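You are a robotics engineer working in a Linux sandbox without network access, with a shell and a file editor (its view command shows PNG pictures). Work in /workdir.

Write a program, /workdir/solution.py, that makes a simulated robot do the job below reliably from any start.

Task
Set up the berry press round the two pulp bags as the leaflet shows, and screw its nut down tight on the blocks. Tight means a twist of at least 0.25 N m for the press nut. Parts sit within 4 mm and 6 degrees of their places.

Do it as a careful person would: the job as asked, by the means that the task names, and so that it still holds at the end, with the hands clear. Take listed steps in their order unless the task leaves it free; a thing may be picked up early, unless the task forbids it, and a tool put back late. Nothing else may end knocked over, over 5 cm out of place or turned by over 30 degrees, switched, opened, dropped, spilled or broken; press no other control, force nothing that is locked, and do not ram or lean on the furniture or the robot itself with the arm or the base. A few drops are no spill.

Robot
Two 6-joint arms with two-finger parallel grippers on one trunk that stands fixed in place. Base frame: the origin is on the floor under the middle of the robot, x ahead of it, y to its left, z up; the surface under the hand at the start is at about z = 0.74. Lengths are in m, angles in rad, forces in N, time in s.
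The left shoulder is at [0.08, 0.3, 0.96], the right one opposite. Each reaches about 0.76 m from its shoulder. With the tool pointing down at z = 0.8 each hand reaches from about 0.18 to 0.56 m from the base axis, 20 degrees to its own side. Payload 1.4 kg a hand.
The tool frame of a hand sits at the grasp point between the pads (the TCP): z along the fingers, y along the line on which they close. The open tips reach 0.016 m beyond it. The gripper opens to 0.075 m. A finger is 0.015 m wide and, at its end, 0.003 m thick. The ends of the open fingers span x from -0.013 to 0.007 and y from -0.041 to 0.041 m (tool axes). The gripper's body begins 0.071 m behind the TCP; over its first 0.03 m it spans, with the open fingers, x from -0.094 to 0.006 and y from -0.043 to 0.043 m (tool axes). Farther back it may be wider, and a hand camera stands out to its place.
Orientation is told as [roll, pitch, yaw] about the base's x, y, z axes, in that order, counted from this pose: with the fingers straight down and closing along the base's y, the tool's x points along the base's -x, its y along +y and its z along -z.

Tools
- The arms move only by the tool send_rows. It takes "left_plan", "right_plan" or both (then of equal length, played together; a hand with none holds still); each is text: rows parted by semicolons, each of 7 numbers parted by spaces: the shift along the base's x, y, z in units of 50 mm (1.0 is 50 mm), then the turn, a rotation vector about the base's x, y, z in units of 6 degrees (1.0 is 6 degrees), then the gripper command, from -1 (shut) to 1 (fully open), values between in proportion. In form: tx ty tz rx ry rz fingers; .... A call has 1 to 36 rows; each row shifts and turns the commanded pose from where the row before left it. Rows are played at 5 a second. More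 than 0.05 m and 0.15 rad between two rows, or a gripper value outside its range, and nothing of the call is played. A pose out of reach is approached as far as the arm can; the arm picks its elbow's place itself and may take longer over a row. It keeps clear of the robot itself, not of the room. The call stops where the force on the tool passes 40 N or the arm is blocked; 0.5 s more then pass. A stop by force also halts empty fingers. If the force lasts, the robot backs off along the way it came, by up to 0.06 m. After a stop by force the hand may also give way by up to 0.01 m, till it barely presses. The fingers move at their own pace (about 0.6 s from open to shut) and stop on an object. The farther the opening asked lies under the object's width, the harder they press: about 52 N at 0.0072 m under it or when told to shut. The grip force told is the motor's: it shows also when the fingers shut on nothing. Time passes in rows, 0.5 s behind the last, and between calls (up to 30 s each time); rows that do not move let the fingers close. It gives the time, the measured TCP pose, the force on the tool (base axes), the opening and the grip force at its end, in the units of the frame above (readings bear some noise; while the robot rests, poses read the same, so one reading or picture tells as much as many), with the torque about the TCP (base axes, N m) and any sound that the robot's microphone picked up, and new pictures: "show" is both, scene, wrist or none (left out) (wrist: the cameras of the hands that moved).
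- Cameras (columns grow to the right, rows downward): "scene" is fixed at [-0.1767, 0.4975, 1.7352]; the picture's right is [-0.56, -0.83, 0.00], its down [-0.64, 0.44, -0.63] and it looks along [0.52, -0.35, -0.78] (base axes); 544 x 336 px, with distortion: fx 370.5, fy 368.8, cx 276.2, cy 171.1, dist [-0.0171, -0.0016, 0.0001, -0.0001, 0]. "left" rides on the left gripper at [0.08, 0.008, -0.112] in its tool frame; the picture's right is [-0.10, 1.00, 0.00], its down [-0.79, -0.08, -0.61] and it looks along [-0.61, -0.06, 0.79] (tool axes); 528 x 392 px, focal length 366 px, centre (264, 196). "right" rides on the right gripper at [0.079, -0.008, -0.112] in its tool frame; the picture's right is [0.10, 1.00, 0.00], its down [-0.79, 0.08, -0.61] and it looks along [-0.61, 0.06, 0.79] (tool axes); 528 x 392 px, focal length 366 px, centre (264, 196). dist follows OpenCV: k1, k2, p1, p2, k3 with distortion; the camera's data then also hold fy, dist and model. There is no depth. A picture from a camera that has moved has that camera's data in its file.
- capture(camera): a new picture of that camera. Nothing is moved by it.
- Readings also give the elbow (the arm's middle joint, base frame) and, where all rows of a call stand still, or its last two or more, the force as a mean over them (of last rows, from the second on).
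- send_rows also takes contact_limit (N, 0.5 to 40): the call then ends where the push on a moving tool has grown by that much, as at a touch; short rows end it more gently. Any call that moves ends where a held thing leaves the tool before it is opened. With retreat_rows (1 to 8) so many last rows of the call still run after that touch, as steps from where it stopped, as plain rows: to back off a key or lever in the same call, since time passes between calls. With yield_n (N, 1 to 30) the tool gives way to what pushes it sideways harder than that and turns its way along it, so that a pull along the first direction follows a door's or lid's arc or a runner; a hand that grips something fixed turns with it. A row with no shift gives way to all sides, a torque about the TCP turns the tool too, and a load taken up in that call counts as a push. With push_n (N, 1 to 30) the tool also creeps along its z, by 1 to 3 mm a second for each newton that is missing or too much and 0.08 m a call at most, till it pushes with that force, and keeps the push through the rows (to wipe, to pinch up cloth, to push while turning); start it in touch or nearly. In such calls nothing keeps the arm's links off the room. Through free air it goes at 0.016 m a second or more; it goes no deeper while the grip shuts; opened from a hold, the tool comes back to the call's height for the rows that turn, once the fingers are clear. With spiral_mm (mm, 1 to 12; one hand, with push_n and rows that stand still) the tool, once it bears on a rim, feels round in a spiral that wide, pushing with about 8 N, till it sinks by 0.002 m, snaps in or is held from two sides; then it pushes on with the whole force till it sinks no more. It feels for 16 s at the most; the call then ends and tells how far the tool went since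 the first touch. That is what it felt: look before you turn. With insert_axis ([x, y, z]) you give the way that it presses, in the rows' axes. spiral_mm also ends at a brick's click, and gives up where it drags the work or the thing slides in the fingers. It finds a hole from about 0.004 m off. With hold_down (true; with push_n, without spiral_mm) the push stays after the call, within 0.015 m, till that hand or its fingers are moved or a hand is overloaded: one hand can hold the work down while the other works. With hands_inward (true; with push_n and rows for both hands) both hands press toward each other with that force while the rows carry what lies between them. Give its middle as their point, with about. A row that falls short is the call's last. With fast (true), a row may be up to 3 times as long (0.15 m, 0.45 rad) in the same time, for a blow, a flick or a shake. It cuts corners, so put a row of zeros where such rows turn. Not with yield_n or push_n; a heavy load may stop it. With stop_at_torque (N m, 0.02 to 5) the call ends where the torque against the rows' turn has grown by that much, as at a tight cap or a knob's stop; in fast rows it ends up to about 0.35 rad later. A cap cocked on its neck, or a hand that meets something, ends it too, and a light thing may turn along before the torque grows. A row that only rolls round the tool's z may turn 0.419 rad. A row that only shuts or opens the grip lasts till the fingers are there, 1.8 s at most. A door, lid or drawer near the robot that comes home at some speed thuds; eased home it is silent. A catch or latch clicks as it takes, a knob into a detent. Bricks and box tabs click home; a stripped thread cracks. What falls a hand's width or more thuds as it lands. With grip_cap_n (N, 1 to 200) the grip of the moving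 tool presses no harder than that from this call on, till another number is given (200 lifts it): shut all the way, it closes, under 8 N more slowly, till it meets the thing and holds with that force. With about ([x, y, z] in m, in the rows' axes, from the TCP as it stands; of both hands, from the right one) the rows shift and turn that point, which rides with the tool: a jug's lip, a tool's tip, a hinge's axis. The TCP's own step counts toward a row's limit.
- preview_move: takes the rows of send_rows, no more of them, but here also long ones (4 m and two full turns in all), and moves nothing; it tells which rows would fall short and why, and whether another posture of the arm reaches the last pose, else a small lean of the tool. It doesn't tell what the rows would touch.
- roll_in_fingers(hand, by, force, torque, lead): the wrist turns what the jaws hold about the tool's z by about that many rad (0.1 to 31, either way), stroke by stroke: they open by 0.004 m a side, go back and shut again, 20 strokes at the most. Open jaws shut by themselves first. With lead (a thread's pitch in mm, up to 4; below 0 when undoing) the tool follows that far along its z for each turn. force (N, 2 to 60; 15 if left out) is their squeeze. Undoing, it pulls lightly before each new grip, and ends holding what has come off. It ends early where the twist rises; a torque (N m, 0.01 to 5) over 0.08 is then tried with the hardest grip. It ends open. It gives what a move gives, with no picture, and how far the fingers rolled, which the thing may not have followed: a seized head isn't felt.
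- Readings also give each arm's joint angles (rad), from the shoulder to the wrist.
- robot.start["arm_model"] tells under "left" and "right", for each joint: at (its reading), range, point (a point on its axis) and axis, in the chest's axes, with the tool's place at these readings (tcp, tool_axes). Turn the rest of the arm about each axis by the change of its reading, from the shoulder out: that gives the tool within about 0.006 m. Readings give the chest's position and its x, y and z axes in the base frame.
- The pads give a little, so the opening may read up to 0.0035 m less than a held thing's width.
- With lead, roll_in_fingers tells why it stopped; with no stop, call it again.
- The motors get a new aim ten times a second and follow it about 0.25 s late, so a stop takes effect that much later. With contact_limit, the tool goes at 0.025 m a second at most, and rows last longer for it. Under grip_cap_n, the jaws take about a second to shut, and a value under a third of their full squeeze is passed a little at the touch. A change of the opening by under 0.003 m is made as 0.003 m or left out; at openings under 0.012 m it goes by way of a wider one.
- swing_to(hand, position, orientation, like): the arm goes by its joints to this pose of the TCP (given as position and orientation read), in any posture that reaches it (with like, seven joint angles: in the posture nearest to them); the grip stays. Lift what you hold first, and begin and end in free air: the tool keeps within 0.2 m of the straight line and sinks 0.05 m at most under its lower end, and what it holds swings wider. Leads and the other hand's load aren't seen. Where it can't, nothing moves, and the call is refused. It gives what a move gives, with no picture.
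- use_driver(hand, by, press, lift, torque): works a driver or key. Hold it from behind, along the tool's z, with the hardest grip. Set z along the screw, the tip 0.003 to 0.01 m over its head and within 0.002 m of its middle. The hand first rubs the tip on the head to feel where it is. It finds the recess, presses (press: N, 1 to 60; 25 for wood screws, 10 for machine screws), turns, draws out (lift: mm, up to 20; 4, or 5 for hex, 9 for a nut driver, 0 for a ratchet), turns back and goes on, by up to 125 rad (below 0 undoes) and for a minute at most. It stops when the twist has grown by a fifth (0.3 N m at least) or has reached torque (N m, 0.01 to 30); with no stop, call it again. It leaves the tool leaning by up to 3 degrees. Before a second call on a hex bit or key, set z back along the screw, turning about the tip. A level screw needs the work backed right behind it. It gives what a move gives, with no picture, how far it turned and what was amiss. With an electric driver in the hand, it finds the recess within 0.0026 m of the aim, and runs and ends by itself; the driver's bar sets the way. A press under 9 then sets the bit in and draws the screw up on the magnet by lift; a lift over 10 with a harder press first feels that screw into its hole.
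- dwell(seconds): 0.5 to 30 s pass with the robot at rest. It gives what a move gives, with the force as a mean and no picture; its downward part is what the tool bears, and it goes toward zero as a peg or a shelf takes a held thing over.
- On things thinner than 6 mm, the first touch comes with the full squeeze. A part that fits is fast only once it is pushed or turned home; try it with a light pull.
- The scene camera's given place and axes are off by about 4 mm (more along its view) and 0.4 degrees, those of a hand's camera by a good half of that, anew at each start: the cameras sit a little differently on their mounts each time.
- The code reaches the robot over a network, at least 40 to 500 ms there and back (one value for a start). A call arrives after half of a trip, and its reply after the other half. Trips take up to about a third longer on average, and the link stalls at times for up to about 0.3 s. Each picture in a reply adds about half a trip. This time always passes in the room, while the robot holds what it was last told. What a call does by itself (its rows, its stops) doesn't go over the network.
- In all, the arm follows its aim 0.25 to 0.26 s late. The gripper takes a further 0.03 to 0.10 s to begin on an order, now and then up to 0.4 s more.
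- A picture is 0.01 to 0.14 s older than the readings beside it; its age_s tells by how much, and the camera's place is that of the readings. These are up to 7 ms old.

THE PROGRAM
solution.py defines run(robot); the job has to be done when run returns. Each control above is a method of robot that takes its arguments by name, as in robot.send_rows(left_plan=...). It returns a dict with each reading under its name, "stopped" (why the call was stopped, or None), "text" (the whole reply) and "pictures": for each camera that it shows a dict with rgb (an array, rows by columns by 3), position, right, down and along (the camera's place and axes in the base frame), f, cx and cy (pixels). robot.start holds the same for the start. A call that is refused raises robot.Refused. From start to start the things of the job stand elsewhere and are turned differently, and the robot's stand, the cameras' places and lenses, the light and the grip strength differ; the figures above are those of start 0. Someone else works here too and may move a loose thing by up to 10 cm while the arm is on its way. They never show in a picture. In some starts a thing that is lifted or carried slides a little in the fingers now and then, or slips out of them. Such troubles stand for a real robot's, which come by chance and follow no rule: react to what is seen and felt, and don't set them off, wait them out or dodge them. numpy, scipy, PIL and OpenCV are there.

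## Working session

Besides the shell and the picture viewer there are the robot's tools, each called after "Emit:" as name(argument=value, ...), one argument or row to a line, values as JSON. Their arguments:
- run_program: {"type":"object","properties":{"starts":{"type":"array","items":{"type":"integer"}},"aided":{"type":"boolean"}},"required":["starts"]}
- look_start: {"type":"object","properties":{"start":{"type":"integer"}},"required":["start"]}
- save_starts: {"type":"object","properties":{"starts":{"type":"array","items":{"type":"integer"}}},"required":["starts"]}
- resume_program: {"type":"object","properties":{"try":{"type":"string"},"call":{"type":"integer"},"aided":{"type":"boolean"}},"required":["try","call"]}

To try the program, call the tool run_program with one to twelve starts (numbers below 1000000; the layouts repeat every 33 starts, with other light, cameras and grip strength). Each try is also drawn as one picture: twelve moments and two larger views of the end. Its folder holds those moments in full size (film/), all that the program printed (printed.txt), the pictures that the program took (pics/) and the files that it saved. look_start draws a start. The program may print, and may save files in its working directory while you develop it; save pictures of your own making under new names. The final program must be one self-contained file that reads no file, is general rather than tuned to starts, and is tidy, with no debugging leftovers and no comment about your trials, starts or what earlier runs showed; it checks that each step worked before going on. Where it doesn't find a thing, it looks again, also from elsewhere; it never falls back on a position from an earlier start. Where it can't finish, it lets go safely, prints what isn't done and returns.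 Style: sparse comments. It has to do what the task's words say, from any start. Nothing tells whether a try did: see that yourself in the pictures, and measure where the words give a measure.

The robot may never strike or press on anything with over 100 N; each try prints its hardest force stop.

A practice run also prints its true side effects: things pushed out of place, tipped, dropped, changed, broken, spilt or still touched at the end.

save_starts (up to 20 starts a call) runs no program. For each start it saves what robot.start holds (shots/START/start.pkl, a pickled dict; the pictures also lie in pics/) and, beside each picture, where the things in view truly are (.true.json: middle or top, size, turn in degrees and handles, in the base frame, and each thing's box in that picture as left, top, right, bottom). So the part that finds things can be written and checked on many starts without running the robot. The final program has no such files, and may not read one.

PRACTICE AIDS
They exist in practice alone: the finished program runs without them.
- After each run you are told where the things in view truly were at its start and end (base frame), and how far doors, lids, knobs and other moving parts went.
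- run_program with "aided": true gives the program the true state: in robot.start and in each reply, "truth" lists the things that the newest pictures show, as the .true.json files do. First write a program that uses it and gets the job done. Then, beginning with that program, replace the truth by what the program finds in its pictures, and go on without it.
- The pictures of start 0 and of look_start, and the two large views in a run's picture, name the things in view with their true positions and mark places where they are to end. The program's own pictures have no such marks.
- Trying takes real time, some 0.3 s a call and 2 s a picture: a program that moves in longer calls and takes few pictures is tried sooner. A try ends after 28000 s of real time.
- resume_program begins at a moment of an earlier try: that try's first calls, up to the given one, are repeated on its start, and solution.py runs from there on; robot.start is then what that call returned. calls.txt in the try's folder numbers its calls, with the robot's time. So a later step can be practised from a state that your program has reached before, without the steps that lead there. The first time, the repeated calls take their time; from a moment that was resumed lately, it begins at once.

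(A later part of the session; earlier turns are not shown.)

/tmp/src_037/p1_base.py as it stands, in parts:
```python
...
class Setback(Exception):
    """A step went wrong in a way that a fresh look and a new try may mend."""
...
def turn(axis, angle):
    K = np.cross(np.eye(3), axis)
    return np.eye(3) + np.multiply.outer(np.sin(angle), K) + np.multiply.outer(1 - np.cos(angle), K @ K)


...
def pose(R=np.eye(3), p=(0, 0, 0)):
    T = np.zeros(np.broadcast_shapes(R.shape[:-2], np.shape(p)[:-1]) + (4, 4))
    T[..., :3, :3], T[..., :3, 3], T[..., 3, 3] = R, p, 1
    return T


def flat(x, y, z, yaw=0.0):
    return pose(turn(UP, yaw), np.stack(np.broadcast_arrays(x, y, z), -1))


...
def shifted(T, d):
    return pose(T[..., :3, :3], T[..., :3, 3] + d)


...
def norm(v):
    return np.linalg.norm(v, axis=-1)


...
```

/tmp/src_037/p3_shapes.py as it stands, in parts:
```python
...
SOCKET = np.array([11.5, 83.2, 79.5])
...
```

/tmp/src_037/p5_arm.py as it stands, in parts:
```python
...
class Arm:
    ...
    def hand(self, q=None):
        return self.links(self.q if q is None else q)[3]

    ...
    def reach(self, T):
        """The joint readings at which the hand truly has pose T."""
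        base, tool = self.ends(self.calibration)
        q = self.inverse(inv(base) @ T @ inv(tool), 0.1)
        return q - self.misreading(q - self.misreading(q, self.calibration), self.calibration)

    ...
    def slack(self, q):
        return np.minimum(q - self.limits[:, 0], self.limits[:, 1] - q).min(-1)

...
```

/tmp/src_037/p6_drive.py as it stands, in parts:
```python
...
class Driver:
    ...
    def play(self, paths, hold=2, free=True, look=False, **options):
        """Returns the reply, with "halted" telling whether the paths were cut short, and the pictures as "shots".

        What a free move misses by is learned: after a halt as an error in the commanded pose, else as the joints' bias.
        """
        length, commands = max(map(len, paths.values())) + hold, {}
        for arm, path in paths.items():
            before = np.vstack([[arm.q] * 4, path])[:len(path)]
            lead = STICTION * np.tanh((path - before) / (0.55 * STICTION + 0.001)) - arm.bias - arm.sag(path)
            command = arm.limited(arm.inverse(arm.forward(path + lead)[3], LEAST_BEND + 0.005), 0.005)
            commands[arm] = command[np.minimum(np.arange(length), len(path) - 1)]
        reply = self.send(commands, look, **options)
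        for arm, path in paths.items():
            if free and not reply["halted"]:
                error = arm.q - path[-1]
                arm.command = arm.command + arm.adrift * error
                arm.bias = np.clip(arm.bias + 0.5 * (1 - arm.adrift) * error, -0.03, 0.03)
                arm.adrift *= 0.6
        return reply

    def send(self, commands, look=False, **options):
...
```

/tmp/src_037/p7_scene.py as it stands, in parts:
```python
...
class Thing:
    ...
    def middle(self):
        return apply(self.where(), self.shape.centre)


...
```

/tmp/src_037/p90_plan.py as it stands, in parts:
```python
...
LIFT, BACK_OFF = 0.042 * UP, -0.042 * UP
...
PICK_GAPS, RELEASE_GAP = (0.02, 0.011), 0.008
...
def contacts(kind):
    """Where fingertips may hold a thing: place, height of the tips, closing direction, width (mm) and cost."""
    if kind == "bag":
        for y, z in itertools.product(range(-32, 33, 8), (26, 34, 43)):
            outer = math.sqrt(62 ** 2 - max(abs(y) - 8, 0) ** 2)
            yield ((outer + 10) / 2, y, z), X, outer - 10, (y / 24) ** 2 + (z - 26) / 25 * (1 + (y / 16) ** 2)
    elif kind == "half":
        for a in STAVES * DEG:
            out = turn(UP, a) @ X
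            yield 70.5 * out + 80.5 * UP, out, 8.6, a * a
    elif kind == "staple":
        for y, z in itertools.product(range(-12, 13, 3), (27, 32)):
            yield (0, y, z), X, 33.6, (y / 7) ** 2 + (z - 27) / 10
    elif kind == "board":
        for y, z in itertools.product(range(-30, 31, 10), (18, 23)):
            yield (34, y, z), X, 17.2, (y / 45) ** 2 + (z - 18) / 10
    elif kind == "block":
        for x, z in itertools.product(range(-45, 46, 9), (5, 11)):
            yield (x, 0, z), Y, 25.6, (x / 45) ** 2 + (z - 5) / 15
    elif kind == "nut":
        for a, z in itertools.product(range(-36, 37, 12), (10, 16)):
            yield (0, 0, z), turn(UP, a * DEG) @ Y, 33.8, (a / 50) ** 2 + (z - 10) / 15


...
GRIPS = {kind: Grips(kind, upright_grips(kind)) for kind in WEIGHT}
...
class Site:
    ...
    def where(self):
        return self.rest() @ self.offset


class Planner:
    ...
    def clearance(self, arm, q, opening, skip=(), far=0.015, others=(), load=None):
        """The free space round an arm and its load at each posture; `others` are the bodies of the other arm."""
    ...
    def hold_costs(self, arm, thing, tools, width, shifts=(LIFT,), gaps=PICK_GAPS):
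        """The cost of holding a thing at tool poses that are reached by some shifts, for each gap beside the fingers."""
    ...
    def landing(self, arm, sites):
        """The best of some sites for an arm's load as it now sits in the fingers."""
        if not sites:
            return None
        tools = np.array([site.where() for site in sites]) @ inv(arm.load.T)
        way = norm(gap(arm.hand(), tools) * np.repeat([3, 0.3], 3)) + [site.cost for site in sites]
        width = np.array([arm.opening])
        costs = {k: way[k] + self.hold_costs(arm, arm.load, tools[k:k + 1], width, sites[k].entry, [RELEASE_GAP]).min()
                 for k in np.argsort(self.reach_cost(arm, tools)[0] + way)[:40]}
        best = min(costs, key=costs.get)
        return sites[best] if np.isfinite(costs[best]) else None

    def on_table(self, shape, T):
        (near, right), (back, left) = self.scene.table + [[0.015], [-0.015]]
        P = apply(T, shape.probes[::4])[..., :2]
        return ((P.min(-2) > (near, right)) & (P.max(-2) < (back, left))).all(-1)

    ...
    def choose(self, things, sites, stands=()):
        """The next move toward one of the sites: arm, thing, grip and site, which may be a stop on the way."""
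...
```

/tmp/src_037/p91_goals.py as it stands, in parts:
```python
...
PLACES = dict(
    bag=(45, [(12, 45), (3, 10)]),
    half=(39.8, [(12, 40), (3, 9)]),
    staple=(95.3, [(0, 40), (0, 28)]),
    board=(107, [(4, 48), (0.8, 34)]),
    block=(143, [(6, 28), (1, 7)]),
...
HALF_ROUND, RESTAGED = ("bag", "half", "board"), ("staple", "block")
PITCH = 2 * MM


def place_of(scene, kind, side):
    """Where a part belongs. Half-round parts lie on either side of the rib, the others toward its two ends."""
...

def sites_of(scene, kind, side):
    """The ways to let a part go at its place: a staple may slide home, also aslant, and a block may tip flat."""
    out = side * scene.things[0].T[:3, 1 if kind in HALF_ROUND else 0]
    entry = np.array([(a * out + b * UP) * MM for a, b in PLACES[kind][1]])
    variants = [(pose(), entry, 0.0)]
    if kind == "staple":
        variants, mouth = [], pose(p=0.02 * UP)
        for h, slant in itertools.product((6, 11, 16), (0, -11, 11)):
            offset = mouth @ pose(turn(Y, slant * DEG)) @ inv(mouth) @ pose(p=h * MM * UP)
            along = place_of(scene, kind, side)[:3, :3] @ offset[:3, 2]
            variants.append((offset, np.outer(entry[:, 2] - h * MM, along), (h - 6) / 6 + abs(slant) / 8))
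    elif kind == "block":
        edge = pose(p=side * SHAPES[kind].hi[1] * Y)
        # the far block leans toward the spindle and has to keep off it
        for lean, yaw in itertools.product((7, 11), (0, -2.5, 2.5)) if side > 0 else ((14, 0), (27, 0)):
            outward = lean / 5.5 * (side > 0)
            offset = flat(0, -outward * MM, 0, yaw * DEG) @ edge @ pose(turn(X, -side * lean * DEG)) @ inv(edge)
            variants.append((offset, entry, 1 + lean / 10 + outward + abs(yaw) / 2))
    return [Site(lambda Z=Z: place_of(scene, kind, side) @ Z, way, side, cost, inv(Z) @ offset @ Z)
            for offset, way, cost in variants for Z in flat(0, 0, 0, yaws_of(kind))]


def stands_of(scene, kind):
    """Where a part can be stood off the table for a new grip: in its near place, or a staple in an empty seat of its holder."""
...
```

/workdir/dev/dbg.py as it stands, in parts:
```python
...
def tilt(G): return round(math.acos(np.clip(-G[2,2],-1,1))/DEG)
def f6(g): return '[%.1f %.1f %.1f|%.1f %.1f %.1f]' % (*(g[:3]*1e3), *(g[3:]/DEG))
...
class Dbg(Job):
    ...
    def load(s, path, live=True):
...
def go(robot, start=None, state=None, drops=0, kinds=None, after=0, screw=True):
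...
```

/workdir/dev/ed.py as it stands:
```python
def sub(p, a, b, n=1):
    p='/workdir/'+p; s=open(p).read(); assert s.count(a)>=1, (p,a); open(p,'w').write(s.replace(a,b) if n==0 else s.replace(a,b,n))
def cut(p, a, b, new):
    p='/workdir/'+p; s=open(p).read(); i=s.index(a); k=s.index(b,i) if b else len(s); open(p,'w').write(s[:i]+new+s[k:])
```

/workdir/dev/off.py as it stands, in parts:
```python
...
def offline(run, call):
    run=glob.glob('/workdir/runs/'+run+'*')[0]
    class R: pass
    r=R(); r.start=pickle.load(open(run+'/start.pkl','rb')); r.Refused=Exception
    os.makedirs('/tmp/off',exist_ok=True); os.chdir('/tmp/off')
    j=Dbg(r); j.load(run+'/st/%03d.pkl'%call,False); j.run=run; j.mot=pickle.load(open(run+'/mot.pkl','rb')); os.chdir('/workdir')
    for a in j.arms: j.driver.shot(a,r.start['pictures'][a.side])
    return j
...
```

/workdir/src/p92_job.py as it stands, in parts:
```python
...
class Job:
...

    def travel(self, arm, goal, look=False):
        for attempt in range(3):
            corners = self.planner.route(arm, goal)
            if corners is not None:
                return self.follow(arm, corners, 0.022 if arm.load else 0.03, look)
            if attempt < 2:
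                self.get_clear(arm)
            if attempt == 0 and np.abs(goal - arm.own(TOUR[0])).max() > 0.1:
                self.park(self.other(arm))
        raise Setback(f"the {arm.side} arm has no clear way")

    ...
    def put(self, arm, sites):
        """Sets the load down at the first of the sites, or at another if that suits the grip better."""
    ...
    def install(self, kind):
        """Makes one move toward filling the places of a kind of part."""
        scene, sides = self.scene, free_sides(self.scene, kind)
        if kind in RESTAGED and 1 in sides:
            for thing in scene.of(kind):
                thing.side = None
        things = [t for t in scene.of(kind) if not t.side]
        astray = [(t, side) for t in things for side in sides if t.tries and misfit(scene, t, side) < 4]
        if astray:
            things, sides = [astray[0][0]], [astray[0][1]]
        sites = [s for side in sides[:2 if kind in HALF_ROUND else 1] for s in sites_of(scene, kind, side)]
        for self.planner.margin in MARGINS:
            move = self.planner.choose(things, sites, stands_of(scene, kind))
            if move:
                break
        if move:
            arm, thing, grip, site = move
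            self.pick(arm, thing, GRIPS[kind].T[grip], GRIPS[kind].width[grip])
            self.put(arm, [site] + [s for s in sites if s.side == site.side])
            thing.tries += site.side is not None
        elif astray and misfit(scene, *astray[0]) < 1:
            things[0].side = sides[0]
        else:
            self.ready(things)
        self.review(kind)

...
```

```bash
cd /workdir && sed -n 262,277p src/p90_plan.py; cat dev/ed.py; cat dev/t4.py; grep -n "staple\|SOCKET" src/p3_shapes.py; dev/lg.sh 037_start167 118 175 | head -120
```

```text
        return self.on_table(thing.shape, T[0]) and apart(thing.shape, T, self.obstacles([thing]), 0.01).min() > 0.008

    def spots(self, thing):
        """Free places on the table where a thing could be put down for a new grip."""
        x, y, yaw = self.rng.uniform((0.24, -0.45, 0), (0.52, 0.45, 2 * math.pi), (1500, 3)).T
        rests = rests_of(thing.kind)
        own = max(rests, key=lambda rest: rest[2, :3] @ thing.where()[2, :3])
        T = flat(x, y, TABLE, yaw) @ np.array([rests[0], own] * (len(x) // 2))
        T = T[self.on_table(thing.shape, T)]
        T = T[apart(thing.shape, T, self.obstacles([thing]), 0.016) > 0.015][:500]
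        return [Site(lambda S=S: S, [LIFT]) for S in T]

    def choose(self, things, sites, stands=()):
        """The next move toward one of the sites: arm, thing, grip and site, which may be a stop on the way."""
        arms = self.scene.arms
        picks = {(arm, t): self.grip_cost(arm, t) for arm in arms for t in things}
def sub(p, a, b, n=1):
    p='/workdir/'+p; s=open(p).read(); assert s.count(a)>=1, (p,a); open(p,'w').write(s.replace(a,b) if n==0 else s.replace(a,b,n))
def cut(p, a, b, new):
    p='/workdir/'+p; s=open(p).read(); i=s.index(a); k=s.index(b,i) if b else len(s); open(p,'w').write(s[:i]+new+s[k:])
exec(open('/workdir/dev/dbg.py').read())
L=pickle.load(open('/workdir/dev/layouts.pkl','rb'))
KNOWN={0:(.49,.03),4:(.49,-.07),2:(.59,-.02),32:(.54,.13),7:(.44,-.07),11:(.54,.03),12:(.49,-.12),20:(.49,.03),26:(.54,-.07),31:(.54,-.07)}
class Ideal(Job):
    def __init__(s,n,dx):
        class R: start=pickle.load(open(f'/workdir/shots/{n}/start.pkl','rb'))
        super().__init__(R); sc=s.scene; s.out=[]
        for a in s.arms: a.q=a.own(TOUR[0]); a.opening=a.asked=0.0; a.calibration[0]=-dx
        px,py=np.round((L[n]['press']-(0.49,0.03))/0.05)*0.05+(0.49,0.03)
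        pr=sc.add('press',flat(px,py,TABLE),STANDING); sc.table=np.array([(0.2,-0.65),(0.95,0.62)])
        for t in L[n]['things']:
            k=KIND[t['name']]; sc.add(k,flat(*t['centre'][:2],t['foot_top_z'][0],t['yaw']*DEG)@pose(p=-SHAPES[k].centre*(1,1,0)),STANDING)
        C=np.array([(px+a,py+b) for a in(-.05,0,.05) for b in(-.05,0,.05)]); C=C[np.argsort(norm(C-L[n]['press']))]
        d=apart(pr.shape,flat(*C.T,TABLE),[(t.shape,t.T) for t in sc.things[1:]],0.01)
        pr.T=flat(*KNOWN.get(n,C[np.argmax(d>0.006)]),TABLE)
    def pick(s,arm,t,G,w,*a):
        g=int(np.abs(GRIPS[t.kind].T-G).sum((1,2)).argmin()); s.cur=t,g; s.cost=s.planner.grip_cost(arm,t,among=[g])[g]
    def put(s,arm,sites):
        (t,g),site=s.cur,sites[0]; c=s.planner.grip_cost(arm,t,site,among=[g])[g]
        s.out.append('%s%s%s%d(%.0f,%.0f)'%(t.kind[:3],('+%.1f'%site.cost if site.cost else '') if site.side else '~',arm.side[0].upper(),tilt(GRIPS[t.kind].T[g]),s.cost,c)); t.T=site.rest()
    def forget(s,t): pass
    def survey(s): pass
    def shove(s,t):
        t0=time.time(); r=s.planner.shove(t)
        if r: s.out.append('%s%s(%d,%d,tilt%d,turn%d,%.0fs)'%('DRAG' if r[3] else 'PUSH',r[0].side[0],*r[2][:2]*1e3,tilt(r[1]),gap(t.T,r[4])[5]/DEG,time.time()-t0)); t.T=r[4]
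        return bool(r)
    def set_upright(s,t):
        t0=time.time(); r=s.planner.righting(t)
        if r:
            a,G,w,T=r; ups,h,o=tipping(t.kind); k=ups.query(T[2,:3])[1]; R0=min(rests_of(t.kind),key=lambda R:abs(upset(t.kind,R[2,:3])-o[k]))
            s.out.append('RIGHT%s(w%d,tilt%d->%d,close%.1f,lean%d->%d,fall%d,%.0fs)'%(a.side[0],w*1e3,tilt(t.T@G),tilt(T@G),(T@G)[2,1],upset(t.kind,T[2,:3])/DEG,o[k]/DEG,(apply(T,t.shape.verts)[:,2].min()-TABLE)*1e3,time.time()-t0))
            t.T=flat(*apply(T,t.shape.centre)[:2],TABLE,yaw_of(T))@R0
        return bool(r)
def solve(n,dx):
    j=Ideal(n,dx); t0=time.time()
    for kind in PLACES:
        if kind not in os.environ.get('KINDS',kind):
            for t,sd in zip(j.scene.of(kind),(1,-1)): t.T=place_of(j.scene,kind,sd); t.side=sd
            while free_sides(j.scene,kind): sd=free_sides(j.scene,kind)[0]; j.scene.add(kind,place_of(j.scene,kind,sd),STANDING).side=sd
            continue
        for _ in range(9):
            if not free_sides(j.scene,kind): break
            loose=[t for t in j.scene.of(kind) if not t.side]
            if not loose: j.out.append(kind+'?'); break
            try: j.install(kind)
            except Setback as e:
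                j.out.append('%s-FAIL%s'%(kind.upper(),[int(np.isfinite(j.planner.grip_cost(a,t)).sum()) for t in loose for a in j.arms]))
                sd=free_sides(j.scene,kind)[0]; loose[0].T=place_of(j.scene,kind,sd); loose[0].side=sd
        else: j.out.append('LOOP')
    print(n,j.scene.things[0].T[:2,3],' '.join(j.out),'%.0fs'%(time.time()-t0),flush=True); return j
if __name__=='__main__':
    for n in sys.argv[2:]: solve(int(n),float(sys.argv[1])*MM)
8:SOCKET = np.array([11.5, 83.2, 79.5])
42:        yield moved(lathe([(6.8, -19.8), (6.8, 0), (4.6, 0), (4.6, -19)], 16), SOCKET * (1, sign, 1)), DARK
50:def staple_solids():
100:    press=press_solids(), bag=bag_solids(), half=half_solids(), board=board_solids(), staple=staple_solids(),
c118 see rl half n742 e0.68 c0.88 [0.2 -0.5 0.0|-0.0 -0.0 -0.2] 
c118 RESULT half [-0.1 0.1 0.0|-0.0 -0.0 -0.0] misfit 0.03
c118 PICK staple(392,-203,766 y-82 l0) right grip [ 0 -4 47.] tilt 56 width 33.6
c119 move l 1 [2.6 0.6 1.5|0.0 -0.4 0.2] F [ 4 -0 2.] op 0.0
c120 move r 2 [0.4 1.3 2.1|0.0 -0.1 -0.4] F [ 3 2 -3.] op 53.7
c120 see r staple n71 e0.76 c0.87 [0.7 -0.0 -0.0|0.0 0.1 0.2] 
c121 move r 4 [-0.1 -1.0 -0.1|0.1 -0.0 -0.3] F [1 1 2.] op 53.7
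c122 move r 4 [-0.5 0.0 -0.9|0.1 0.2 -0.1] F [-1 -1 4.] op 53.7
c122 see r staple n77 e0.73 c0.91 [0.0 -0.0 0.0|-0.0 0.0 -0.3] 
c124 move r 4 [0.0 0.0 -1.4|-0.1 -0.0 -0.0] F [ 0 0 -6.] op 33.4
c124 see r staple n141 e0.69 c0.91 [-0.1 0.3 0.5|0.2 -0.6 0.6] 
c124 see r staple n138 e0.75 c0.91 [-1.5 0.4 2.5|0.1 -5.0 0.7] 
c124 PUT staple 1 [ 0.682 -0.02 0.851] cost 3.0
c125 move r 8 [-2.5 -5.0 -5.7|-0.1 0.4 0.1] F [12 6 -1.] op 33.4
c125 see r staple n118 e0.75 c0.88 [-0.7 0.0 0.8|-0.4 -1.6 -0.2] 
c126 move r 8 [-10.6 -8.4 -14.9|-1.3 3.1 0.1] F [-10 -3 -1.] op 33.4
c126 see r staple n121 e0.71 c0.88 [-0.1 0.0 0.1|-0.4 -0.4 -0.3] 
c126 see r staple n122 e0.71 c0.89 [-0.5 0.0 0.5|-0.3 -1.4 -0.2] 
c127 move r 4 [-0.7 0.3 -12.3|-0.9 1.3 0.3] F [ 8 4 -2.] op 33.4
c128 move r 8 [-11.9 -3.8 -15.6|-1.4 2.8 0.2] F [-7 -4 -1.] op 33.4
c128 see r staple n133 e0.73 c0.89 [0.1 -0.0 -0.1|-0.1 0.0 -0.1] 
c128 RECOVER the staple can't be put down with this grip
c129 move r 4 [-0.8 0.8 -3.0|-0.1 0.5 0.3] F [ 6 4 -1.] op 33.4
c129 PUT staple None [ 0.392 -0.204 0.749] cost 0.0
c130 move r 8 [-2.4 0.1 -1.2|0.2 0.3 0.0] F [ 4 0 -2.] op 33.4
c130 see r staple n132 e0.76 c0.88 [-0.1 -0.0 -0.0|0.2 -0.0 0.1] 
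c131 move l 1 [0.6 -0.9 1.0|0.0 -0.0 0.1] F [-5 3 -0.] op 0.0
c132 see rl staple n179 e0.69 c0.74 [0.2 0.0 -0.2|0.2 0.3 0.2] 
c132 see rl staple n179 e0.69 c0.74 [0.3 0.0 -0.4|0.2 0.7 0.2] 
c133 move r 4 [0.1 0.0 -0.7|-0.5 0.5 -0.1] F [-2 -1 2.] op 33.4
c134 see rl staple n177 e0.67 c0.73 [0.0 0.0 -0.1|0.1 0.0 0.1] 
c134 see rl staple n177 e0.67 c0.72 [0.5 0.0 -0.8|0.0 1.0 0.1] 
c135 move r 4 [-0.5 -0.1 1.0|-0.2 0.2 -0.2] F [-0 1 2.] op 33.4
c136 see rl staple n109 e0.73 c0.78 [-0.3 0.0 0.4|-0.0 -0.5 -0.0] 
c136 let go [0.0 -0.0 6.2|-0.1 -0.2 -0.0]
c137 move r 1 [-0.0 0.2 0.3|-0.1 -0.0 0.0] F [ 1 0 -4.] op 33.4
c139 move r 4 [-0.1 1.5 -0.1|0.1 -0.3 0.3] F [ 1 -1 -3.] op 42.4
c140 see rl staple n81 e0.83 c0.87 [-1.2 -0.1 0.1|-0.5 -0.3 0.4] 
c140 RESULT staple [-1.0 0.5 0.1|-0.5 -0.4 0.3] stop
c141 move r 4 [0.9 0.2 0.2|0.1 -0.3 0.1] F [ 1 -0 -4.] op 42.4
c141 SURVEY
c142 move l 1 [-1.1 -1.6 -1.3|-0.2 -0.2 0.0] F [3 1 1.] op 0.0
c143 move r 1 [-0.6 -0.2 -1.2|-0.1 0.1 -0.4] F [ 1 -0 -2.] op 0.0
c149 FOUND [ 0.33 -0.62 1.01 0.595] press(594,-21,836 y0 l0) leaflet(876,310,873 y-80 l0) bag(601,14,816 y90 l0) bag(598,-55,816 y-89 l0) holder(395,-237,754 y-81 l0) boa
c149 PICK staple(391,-203,766 y-82 l0) right grip [ 0 -4 47.] tilt 56 width 33.6
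c150 move l 1 [0.6 -0.3 -0.7|-0.1 0.0 0.1] F [-3 -2 -3.] op 0.0
c151 move r 1 [-1.3 -0.3 -0.2|-0.2 0.3 -0.1] F [0 1 3.] op 53.7
c151 see r staple n71 e0.79 c0.87 [-0.4 0.1 -0.2|0.0 0.6 0.5] 
c152 move r 4 [-0.5 -0.8 -0.4|0.1 -0.0 -0.5] F [-3 1 2.] op 53.7
c152 see r staple n78 e0.75 c0.91 [-0.2 -0.0 0.1|-0.1 0.4 -0.2] 
c154 move r 4 [0.2 0.8 0.4|-0.0 0.1 0.2] F [ 0 -0 -4.] op 33.3
c154 see r staple n143 e0.68 c0.92 [0.1 0.3 0.4|0.0 -0.6 0.4] 
c154 see r staple n137 e0.75 c0.89 [-1.0 0.4 2.0|-0.3 -4.3 0.4] 
c154 PUT staple 1 [ 0.683 -0.021 0.851] cost 3.0
c155 move r 8 [-1.8 -0.3 -0.7|0.2 -0.1 0.5] F [-10 -4 -2.] op 33.3
c155 see r staple n134 e0.71 c0.88 [-0.5 0.0 0.6|-0.3 -1.4 -0.1] 
c155 see r staple n134 e0.72 c0.88 [-1.2 0.0 1.6|-0.3 -3.1 -0.1] 
c156 move r 8 [-11.2 -5.5 -15.6|-1.5 3.2 0.0] F [ 0 -0 2.] op 33.3
c156 see r staple n136 e0.73 c0.88 [-0.2 0.0 0.3|-0.2 -0.5 -0.0] BAD:half
c157 move r 4 [-3.9 -2.4 -16.1|-1.1 2.5 -0.2] F [ 4 2 -4.] op 33.3
c158 move r 8 [-12.2 -4.6 -15.3|-1.2 3.2 0.3] F [-4 -2 2.] op 33.3
c158 see r staple n134 e0.74 c0.88 [-0.0 -0.0 -0.0|-0.1 -0.1 -0.2] 
c158 RECOVER the staple can't be put down with this grip
c159 move r 4 [-0.3 2.1 -1.8|-0.1 0.5 0.2] F [-0 -1 -3.] op 33.3
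c159 PUT staple None [ 0.39 -0.204 0.749] cost 0.0
c160 move r 8 [-0.6 1.6 0.1|-0.2 0.5 -0.1] F [ 3 0 -1.] op 33.3
c160 see r staple n136 e0.75 c0.88 [-0.0 -0.0 -0.1|0.2 0.0 0.1] 
c161 move l 1 [-1.0 -0.6 -0.4|0.3 0.1 0.2] F [-2 2 2.] op 0.0
c162 see rl staple n179 e0.71 c0.84 [0.2 -0.0 -0.3|-0.1 0.3 -0.1] 
c162 see rl staple n178 e0.72 c0.84 [0.4 -0.1 -0.6|-0.1 0.9 -0.3] 
c163 move r 4 [-0.9 -0.2 -1.3|0.0 0.4 -0.1] F [-1 0 3.] op 33.3
c164 see rl staple n176 e0.70 c0.83 [-0.1 -0.0 0.1|-0.1 -0.1 -0.1] 
c164 see rl staple n175 e0.70 c0.84 [-0.1 -0.0 0.2|-0.1 -0.3 -0.1] 
c165 move r 4 [-1.2 0.9 -0.6|0.0 0.1 0.2] F [ 3 1 -4.] op 33.3
c166 move r 4 [-0.4 0.7 -0.2|0.0 -0.0 0.1] F [-1 -0 -3.] op 33.3
c167 move r 4 [-0.1 -0.7 -1.1|-0.0 0.2 -0.1] F [2 0 1.] op 33.3
c168 see rl staple n95 e0.79 c0.89 [-0.3 -0.0 0.5|-0.1 -0.4 -0.1] 
c168 let go [-0.0 -0.0 3.8|-0.0 -0.1 -0.0]
c169 move r 1 [-1.1 -0.4 -1.8|-0.1 0.0 -0.1] F [-0 1 2.] op 33.3
c171 move r 4 [2.0 0.8 1.2|0.1 -0.3 0.1] F [ 0 1 -4.] op 42.3
c172 see rl staple n87 e0.79 c0.85 [-0.9 -0.3 0.4|-0.1 -0.2 0.7] 
c172 RESULT staple [-0.5 -0.9 0.4|-0.1 -0.2 0.5] stop
c173 move r 4 [1.8 -0.1 0.2|0.1 -0.3 -0.1] F [-1 0 -2.] op 42.3
c173 SURVEY
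c174 move l 1 [-1.0 -1.5 -0.4|-0.1 -0.2 -0.0] F [ 2 1 -1.] op 0.0
c175 move r 1 [0.8 -0.4 -1.7|-0.3 -0.1 -0.1] F [ 1 0 -1.] op 0.0
```

```bash
cd /workdir && export OMP_NUM_THREADS=1 OPENBLAS_NUM_THREADS=1 && cat > /tmp/e1.py <<'EOF'
exec(open('/workdir/dev/ed.py').read())
sub('src/p6_drive.py','''        length, commands = max(map(len, paths.values())) + hold, {}
''','''        length, commands, aims = max(map(len, paths.values())) + hold, {}, {}
''')
sub('src/p6_drive.py','''            commands[arm] = command[np.minimum(np.arange(length), len(path) - 1)]
        reply = self.send(commands, look, **options)
        for arm, path in paths.items():
            if free and not reply["halted"]:
                error = arm.q - path[-1]
''','''            commands[arm], aims[arm] = command[np.minimum(np.arange(length), len(path) - 1)], command[-1] - lead[-1]
        reply = self.send(commands, look, **options)
        for arm, aim in aims.items():
            if free and not reply["halted"]:
                error = arm.q - aim
''')
sub('src/p92_job.py','''    def travel(self, arm, goal, look=False):
        for attempt in range(3):
''','''    def travel(self, arm, goal, look=False):
        if arm.slack(goal) < -0.06:
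            raise Setback(f"the {arm.side} arm can't reach")
        for attempt in range(3):
''')
cut('src/p91_goals.py','def sites_of(','    elif kind == "block":','''def sites_of(scene, kind, side, finely=False):
    """The ways to let a part go at its place: a staple may slide home, also aslant, and a block may tip flat."""
    out = side * scene.things[0].T[:3, 1 if kind in HALF_ROUND else 0]
    entry = np.array([(a * out + b * UP) * MM for a, b in PLACES[kind][1]])
    variants = [(pose(), entry, 0.0)]
    if kind == "staple":
        variants, mouth = [], pose(p=0.02 * UP)
        slants = ((0, -6, 6, -11, 11, -16, 16), (0, -3, 3, -6, 6, -9, 9)) if finely else ((0, -11, 11, -16, 16), (0,))
        for h, aside, ahead in itertools.product((6, 11, 16), *slants):
            inserted = 24 - h + SOCKET[0] * math.sin(abs(aside) * DEG)
            if inserted * math.tan(math.hypot(aside, ahead) * DEG) < SOCKET_PLAY:
                offset = mouth @ pose(turn(Y, aside * DEG) @ turn(X, ahead * DEG)) @ inv(mouth) @ pose(p=h * MM * UP)
                way = np.outer(entry[:, 2] - h * MM, place_of(scene, kind, side)[:3, :3] @ offset[:3, 2])
                variants.append((offset, way, (h - 6) / 6 + abs(aside) / 8 + abs(ahead) / 4))
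''')
sub('src/p91_goals.py','PITCH = 2 * MM\n','PITCH, SOCKET_PLAY = 2 * MM, 4.2\n')
sub('src/p92_job.py','''            self.put(arm, [site] + [s for s in sites if s.side == site.side])
''','''            self.put(arm, [site] + (sites_of(scene, kind, site.side, True) if site.side else []))
''')
cut('src/p90_plan.py','        tools = np.array([site.where() for site in sites]) @ inv(arm.load.T)','    def on_table(','''        tools = np.array([site.where() for site in sites]) @ inv(arm.load.T)
        entries, width = np.stack([site.entry for site in sites], 1), np.full(len(sites), arm.opening)
        cost = self.hold_costs(arm, arm.load, tools, width, entries, [RELEASE_GAP])[0] + [site.cost for site in sites]
        cost += norm(gap(arm.hand(), tools) * np.repeat([3, 0.3], 3))
        return sites[cost.argmin()] if np.isfinite(cost.min()) else None

''')
EOF
python3 /tmp/e1.py && sed -n 45,62p src/p3_shapes.py && dev/build.sh dev && cat dev/build.sh && cat > dev/t26.py <<'EOF'
exec(open('/workdir/dev/off.py').read())
j=offline('037_start167',118); sc,pl=j.scene,j.planner; G=GRIPS['staple']
t=max(sc.of('staple'),key=lambda t:t.middle()[1]); T0=t.T
tl=np.array([tilt(g) for g in G.T])
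coarse=sites_of(sc,'staple',1); t0=time.time(); fine=sites_of(sc,'staple',1,True); print(len(coarse),len(fine),time.time()-t0)
t0=time.time(); mv=pl.choose(sc.of('staple'),coarse,stands_of(sc,'staple')); print('choose',time.time()-t0, mv[0].side, tl[mv[2]], mv[3].cost, mv[3].side)
arm=mv[0]; g=G.T[mv[2]]
for d in range(-16,9,2):
    t.T=pose(turn(Y,d*DEG))@inv(g); t.holder=arm; arm.load=t; arm.opening=0.0334; arm.q=arm.reach(shifted(T0@g,LIFT))
    t0=time.time(); s=pl.landing(arm,fine); dt=time.time()-t0
    if s is None: print(d,tilt(inv(t.T)),None); continue
    W=inv(s.rest())@s.where(); q=arm.reach(s.where()@inv(t.T))
    print(d,tilt(inv(t.T)),'cost %.1f'%s.cost,f6(gap(pose(),W)),'slack %.2f'%arm.slack(q),'clear %.1f'%(pl.clearance(arm,q[None],0.042,[t])[0]*1e3),'%.2fs'%dt)
EOF
python3 dev/t26.py
```

```text
def board_solids():
    yield np.array([segment(63.1, 8.9, z) for z in (0.5, 14)]), WOOD
    yield box(25.4, 42.6, -40.7, 40.7, 14, 35.8), WOOD


def staple_solids():
    yield np.array([[(x * (16.8 - d - a), y * (5.1 - d - b), z) for x, y, a, b in CORNERS]
                    for d, z in ((0.6, 25), (0, 25.6), (0, 42.7), (0.6, 43.3))]), BRASS
    for x in (-11.1, 11.1):
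        yield moved(lathe([(1.15, 0.15), (2.6, 4.2), (2.6, 25)], 10), (x, 0, 0)), STEEL


def nut_solids():
    yield lathe([(34.1, 0.3), (34.1, 5.9)], 32), DARK
    yield lathe([(16.9, 5.9), (16.9, 36), (8.2, 36), (8.2, 7)], 24), DARK
    ball = [(8.3 * math.cos(a * DEG), 53 + 8.3 * math.sin(a * DEG)) for a in (-25, 0, 25, 50, 75)]
    for a in (-90, 90):
        yield moved(lathe([(5, 16), (5, 46.4)] + ball, 12), (0, 0, HANDLE_HEIGHT), (0, a, 0)), DARK
2 solution.py
#!/bin/bash
# build.sh final|dev
cd /workdir
if [ "$1" = final ]; then cat $(ls src/p[0-9]*.py | sort) | cat -s | python3 -c "
import sys,re
s=sys.stdin.read()
s=re.sub(r'\n+(def |class |# -----)', r'\n\n\n\1', s)
s=re.sub(r'(# -----[^\n]*(?:\n#[^\n]*)*)\n\n\n', r'\1\n\n', s)
sys.stdout.write(s)" > solution.py
else rm -rf /workdir/frozen; printf "exec(open('/workdir/dev/dbg.py').read())\ndef run(robot): go(robot)\n" > solution.py; fi
wc -l solution.py
22 222 0.02206897735595703
choose 8.447969198226929 right 52 3.666666666666667 1
-16 36 None
-14 38 None
-12 40 cost 5.9 [-1.1 0.6 16.2|8.9 16.0 -1.3] slack 0.11 clear 6.6 0.04s
-10 42 cost 5.9 [-1.1 0.6 16.2|8.9 16.0 -1.3] slack 0.23 clear 6.9 0.04s
-8 44 cost 5.2 [-1.1 0.4 16.2|6.0 16.0 -0.8] slack 0.14 clear 8.7 0.04s
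-6 46 cost 5.2 [-1.1 0.4 16.2|6.0 16.0 -0.8] slack 0.25 clear 8.9 0.04s
-4 48 cost 4.4 [-1.1 0.2 16.2|3.0 16.0 -0.4] slack 0.16 clear 10.5 0.05s
-2 50 cost 3.0 [-1.7 0.5 11.2|3.0 11.0 -0.3] slack 0.12 clear 7.5 0.06s
0 52 cost 3.7 [-1.1 0.0 16.2|-0.0 16.0 -0.0] slack 0.18 clear 12.2 0.05s
2 54 cost 2.2 [-1.7 0.0 11.2|-0.0 11.0 -0.0] slack 0.15 clear 7.1 0.06s
4 56 cost 3.0 [-0.8 0.0 16.1|-0.0 11.0 -0.0] slack 0.24 clear 6.9 0.07s
6 58 cost 3.8 [-0.8 -0.2 16.1|-3.0 11.0 0.3] slack 0.16 clear 9.4 0.07s
8 60 cost 5.2 [-1.1 -0.4 16.2|-6.0 16.0 0.8] slack 0.22 clear 10.3 0.08s
```

```bash
cd /workdir && cat > solution.py <<'EOF'
exec(open('/workdir/dev/dbg.py').read())
def run(robot): go(robot,'/workdir/runs/037_start167/start.pkl','/workdir/runs/037_start167/st/118.pkl')
EOF
```

```text
(no output)
```

Emit:
resume_program(
  try="037_start167",
  call=118,
)

```text
start 167: the program ran to its end; ended at 7066 s after 1397 calls; force stops 0; side effects: none; picture: runs/041_start167/film.png
truly, at the start (base frame, m): pulp bag middle [0.526, -0.211, 0.771], turned 114.0 degrees; basket half middle [0.72, -0.116, 0.787], turned 87.0 degrees; brass staple middle [0.392, -0.268, 0.766], turned -83.0 degrees; half-round board middle [0.427, 0.126, 0.758], turned 83.0 degrees; press block middle [0.369, -0.387, 0.753], turned -71.0 degrees; pulp bag middle [0.622, 0.169, 0.771], turned 69.0 degrees; basket half middle [0.588, 0.335, 0.787], turned 29.0 degrees; brass staple middle [0.384, -0.203, 0.766], turned -83.0 degrees; half-round board middle [0.428, 0.332, 0.758], turned -47.0 degrees; press block middle [0.5, -0.336, 0.753], turned -115.0 degrees; press nut middle [0.403, 0.001, 0.758], turned 114.0 degrees; staple holder middle [0.388, -0.236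, 0.754], turned -83.0 degrees
truly, at the end (base frame, m): pulp bag middle [0.59, -0.056, 0.816], turned -90.0 degrees; basket half middle [0.59, -0.06, 0.827], turned -91.0 degrees; brass staple middle [0.508, -0.019, 0.857], turned -92.0 degrees; half-round board middle [0.592, 0.016, 0.865], turned 90.0 degrees; press block middle [0.397, -0.456, 0.753], turned -90.0 degrees; basket half middle [0.592, 0.02, 0.827], turned 89.0 degrees; brass staple middle [0.675, -0.02, 0.857], turned -94.0 degrees; half-round board middle [0.59, -0.056, 0.865], turned -90.0 degrees; press block middle [0.526, -0.291, 0.753], turned -105.0 degrees; press nut middle [0.403, 0.001, 0.758], turned 114.0 degrees; staple holder middle [0.39, -0.236, 0.754], turned -82.0 degrees
Not done: block not in place (2 of 2); nut not in place (1 of 1); nut not tight.
misfits bag 0.51 bag 0.30 boa 0.44 boa 0.12 sta 0.56 sta 0.08 hal 0.16 hal 0.44 | real 7602s
```

```bash
cd /workdir && cat runs/041_start167/printed.txt | head -30; grep -E "PICK|PUT|RESULT|RECOVER|SHOVE|TEXT" runs/041_start167/log.txt | sed -E 's/ +/ /g' | cut -c1-130 | head -90
```

```text
Not done: block not in place (2 of 2); nut not in place (1 of 1); nut not tight.
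misfits bag 0.51 bag 0.30 boa 0.44 boa 0.12 sta 0.56 sta 0.08 hal 0.16 hal 0.44 | real 7602s
c120 17s PICK staple(392,-203,766 y-82 l0) right grip [ 0. -4. 48.] tilt 52 width 33.6
c126 70s PUT staple 1 [ 0.682 -0.019 0.851] cost 3.7
c140 149s RESULT staple [0.9 0.4 -1.7|0.6 0.0 -1.0] misfit 0.49
c140 164s PICK staple(400,-270,765 y-82 l1) right grip [ 0. -6. 50.] tilt 28 width 33.6
c146 196s PUT staple -1 [ 0.516 -0.02 0.841] cost 0.0
c160 256s RESULT staple [0.3 0.1 -0.1|0.2 0.1 -0.1] misfit 0.09
c160 257s PICK board(435,125,758 y83 l0) left grip [34. 13. 33.] tilt 56 width 17.2
c167 279s PUT board 1 [ 0.598 -0.021 0.847] cost 0.0
c181 338s RESULT board [2.1 0.2 -0.2|0.0 -0.2 0.1] misfit 0.50
c181 338s PICK board(437,331,758 y-46 l0) left grip [ 34. -13. 33.] tilt 56 width 17.2
c186 363s PUT board -1 [ 0.598 -0.021 0.847] cost 0.0
c200 433s RESULT board [0.4 -0.2 -0.0|-0.0 -0.4 0.1] misfit 0.11
c200 437s SHOVE block(377,-388,753 y-70 l0)
c209 470s SHOVED True block(367,-388,753 y-87 l0)
c216 510s SHOVE block(508,-336,753 y-115 l1)
c223 562s SHOVED True block(524,-340,753 y-129 l1)
c230 602s SHOVE block(359,-391,753 y-86 l0)
c237 647s SHOVED True block(378,-388,753 y-79 l0)
c244 687s SHOVE block(526,-346,753 y-128 l3)
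c251 727s SHOVED True block(543,-353,753 y-135 l3)
c258 765s SHOVE block(380,-389,754 y-81 l1)
c265 814s SHOVED True block(383,-406,754 y-74 l1)
c272 858s SHOVE block(542,-358,753 y-132 l3)
c280 900s SHOVED True block(530,-374,753 y-130 l3)
c287 942s SHOVE block(382,-408,754 y-79 l0)
c294 978s SHOVED True block(395,-415,754 y-93 l0)
c301 1018s SHOVE block(526,-377,753 y-132 l2)
c309 1049s SHOVED True block(531,-386,753 y-114 l2)
c316 1083s SHOVE block(400,-409,753 y-93 l1)
c323 1113s SHOVED True block(415,-419,753 y-102 l1)
c330 1145s SHOVE block(539,-389,753 y-121 l2)
c338 1187s SHOVED True block(522,-384,753 y-133 l2)
c345 1226s SHOVE block(416,-414,753 y-101 l2)
c352 1261s SHOVED True block(403,-408,753 y-85 l2)
c359 1298s SHOVE block(524,-379,753 y-134 l2)
c367 1333s SHOVED True block(511,-391,753 y-141 l2)
c374 1371s SHOVE block(397,-411,754 y-87 l2)
c382 1426s SHOVED True block(381,-409,754 y-100 l2)
c389 1466s SHOVE block(506,-394,753 y-138 l2)
c396 1502s SHOVED True block(512,-405,753 y-154 l2)
c403 1541s SHOVE block(375,-410,754 y-100 l2)
c411 1574s SHOVED True block(375,-429,754 y-103 l2)
c418 1613s SHOVE block(515,-409,753 y-152 l2)
c426 1654s SHOVED True block(525,-420,753 y-137 l2)
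c433 1693s SHOVE block(374,-433,754 y-99 l2)
c441 1729s SHOVED True block(375,-416,754 y-90 l2)
c448 1768s SHOVE block(526,-424,753 y-139 l2)
c456 1809s SHOVED True block(521,-422,753 y-124 l2)
c463 1848s SHOVE block(375,-411,754 y-95 l1)
c471 1903s SHOVED True block(392,-420,754 y-101 l1)
c478 1944s SHOVE block(516,-415,753 y-125 l2)
c486 1986s SHOVED True block(523,-396,753 y-127 l2)
c493 2031s SHOVE block(396,-417,753 y-101 l2)
c500 2068s SHOVED True block(382,-411,753 y-115 l2)
c507 2113s SHOVE block(526,-392,753 y-124 l2)
c515 2175s SHOVED True block(537,-395,753 y-142 l2)
c522 2219s SHOVE block(374,-411,754 y-109 l2)
c529 2270s SHOVED True block(389,-406,754 y-96 l2)
c536 2315s SHOVE block(538,-402,753 y-138 l2)
c544 2360s SHOVED True block(525,-417,753 y-135 l2)
c551 2406s SHOVE block(391,-412,754 y-97 l1)
c558 2487s SHOVED True block(404,-411,754 y-81 l1)
c565 2533s SHOVE block(524,-421,753 y-136 l2)
c573 2574s SHOVED True block(521,-405,753 y-149 l2)
c580 2619s SHOVE block(408,-412,754 y-84 l2)
c587 2661s SHOVED True block(393,-410,754 y-68 l2)
c594 2703s SHOVE block(511,-402,753 y-144 l2)
c603 2757s SHOVED True block(523,-415,753 y-135 l2)
c610 2797s SHOVE block(389,-414,754 y-70 l2)
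c617 2844s SHOVED True block(372,-417,754 y-82 l2)
c624 2885s SHOVE block(524,-420,753 y-146 l2)
c632 2925s SHOVED True block(508,-414,753 y-133 l2)
c639 2966s SHOVE block(368,-420,753 y-84 l1)
c646 3005s SHOVED True block(375,-422,753 y-100 l1)
c653 3046s SHOVE block(508,-405,753 y-132 l2)
c661 3088s SHOVED True block(502,-395,753 y-114 l2)
c668 3129s SHOVE block(381,-420,754 y-96 l2)
c676 3166s SHOVED True block(387,-401,754 y-100 l2)
c683 3206s SHOVE block(493,-392,753 y-117 l2)
c691 3245s SHOVED True block(478,-395,753 y-103 l2)
c698 3289s SHOVE block(387,-396,753 y-100 l0)
c706 3349s SHOVED True block(386,-416,753 y-97 l0)
c713 3393s SHOVE block(472,-385,753 y-111 l3)
c720 3434s SHOVED True block(480,-385,753 y-94 l3)
c727 3472s SHOVE block(386,-418,753 y-97 l1)
c735 3532s SHOVED True block(403,-427,753 y-99 l1)
c742 3568s SHOVE block(485,-388,753 y-98 l1)
c750 3604s SHOVED True block(475,-396,753 y-84 l1)
c757 3635s SHOVE block(405,-421,753 y-95 l1)
c765 3679s SHOVED True block(402,-440,753 y-89 l1)
```

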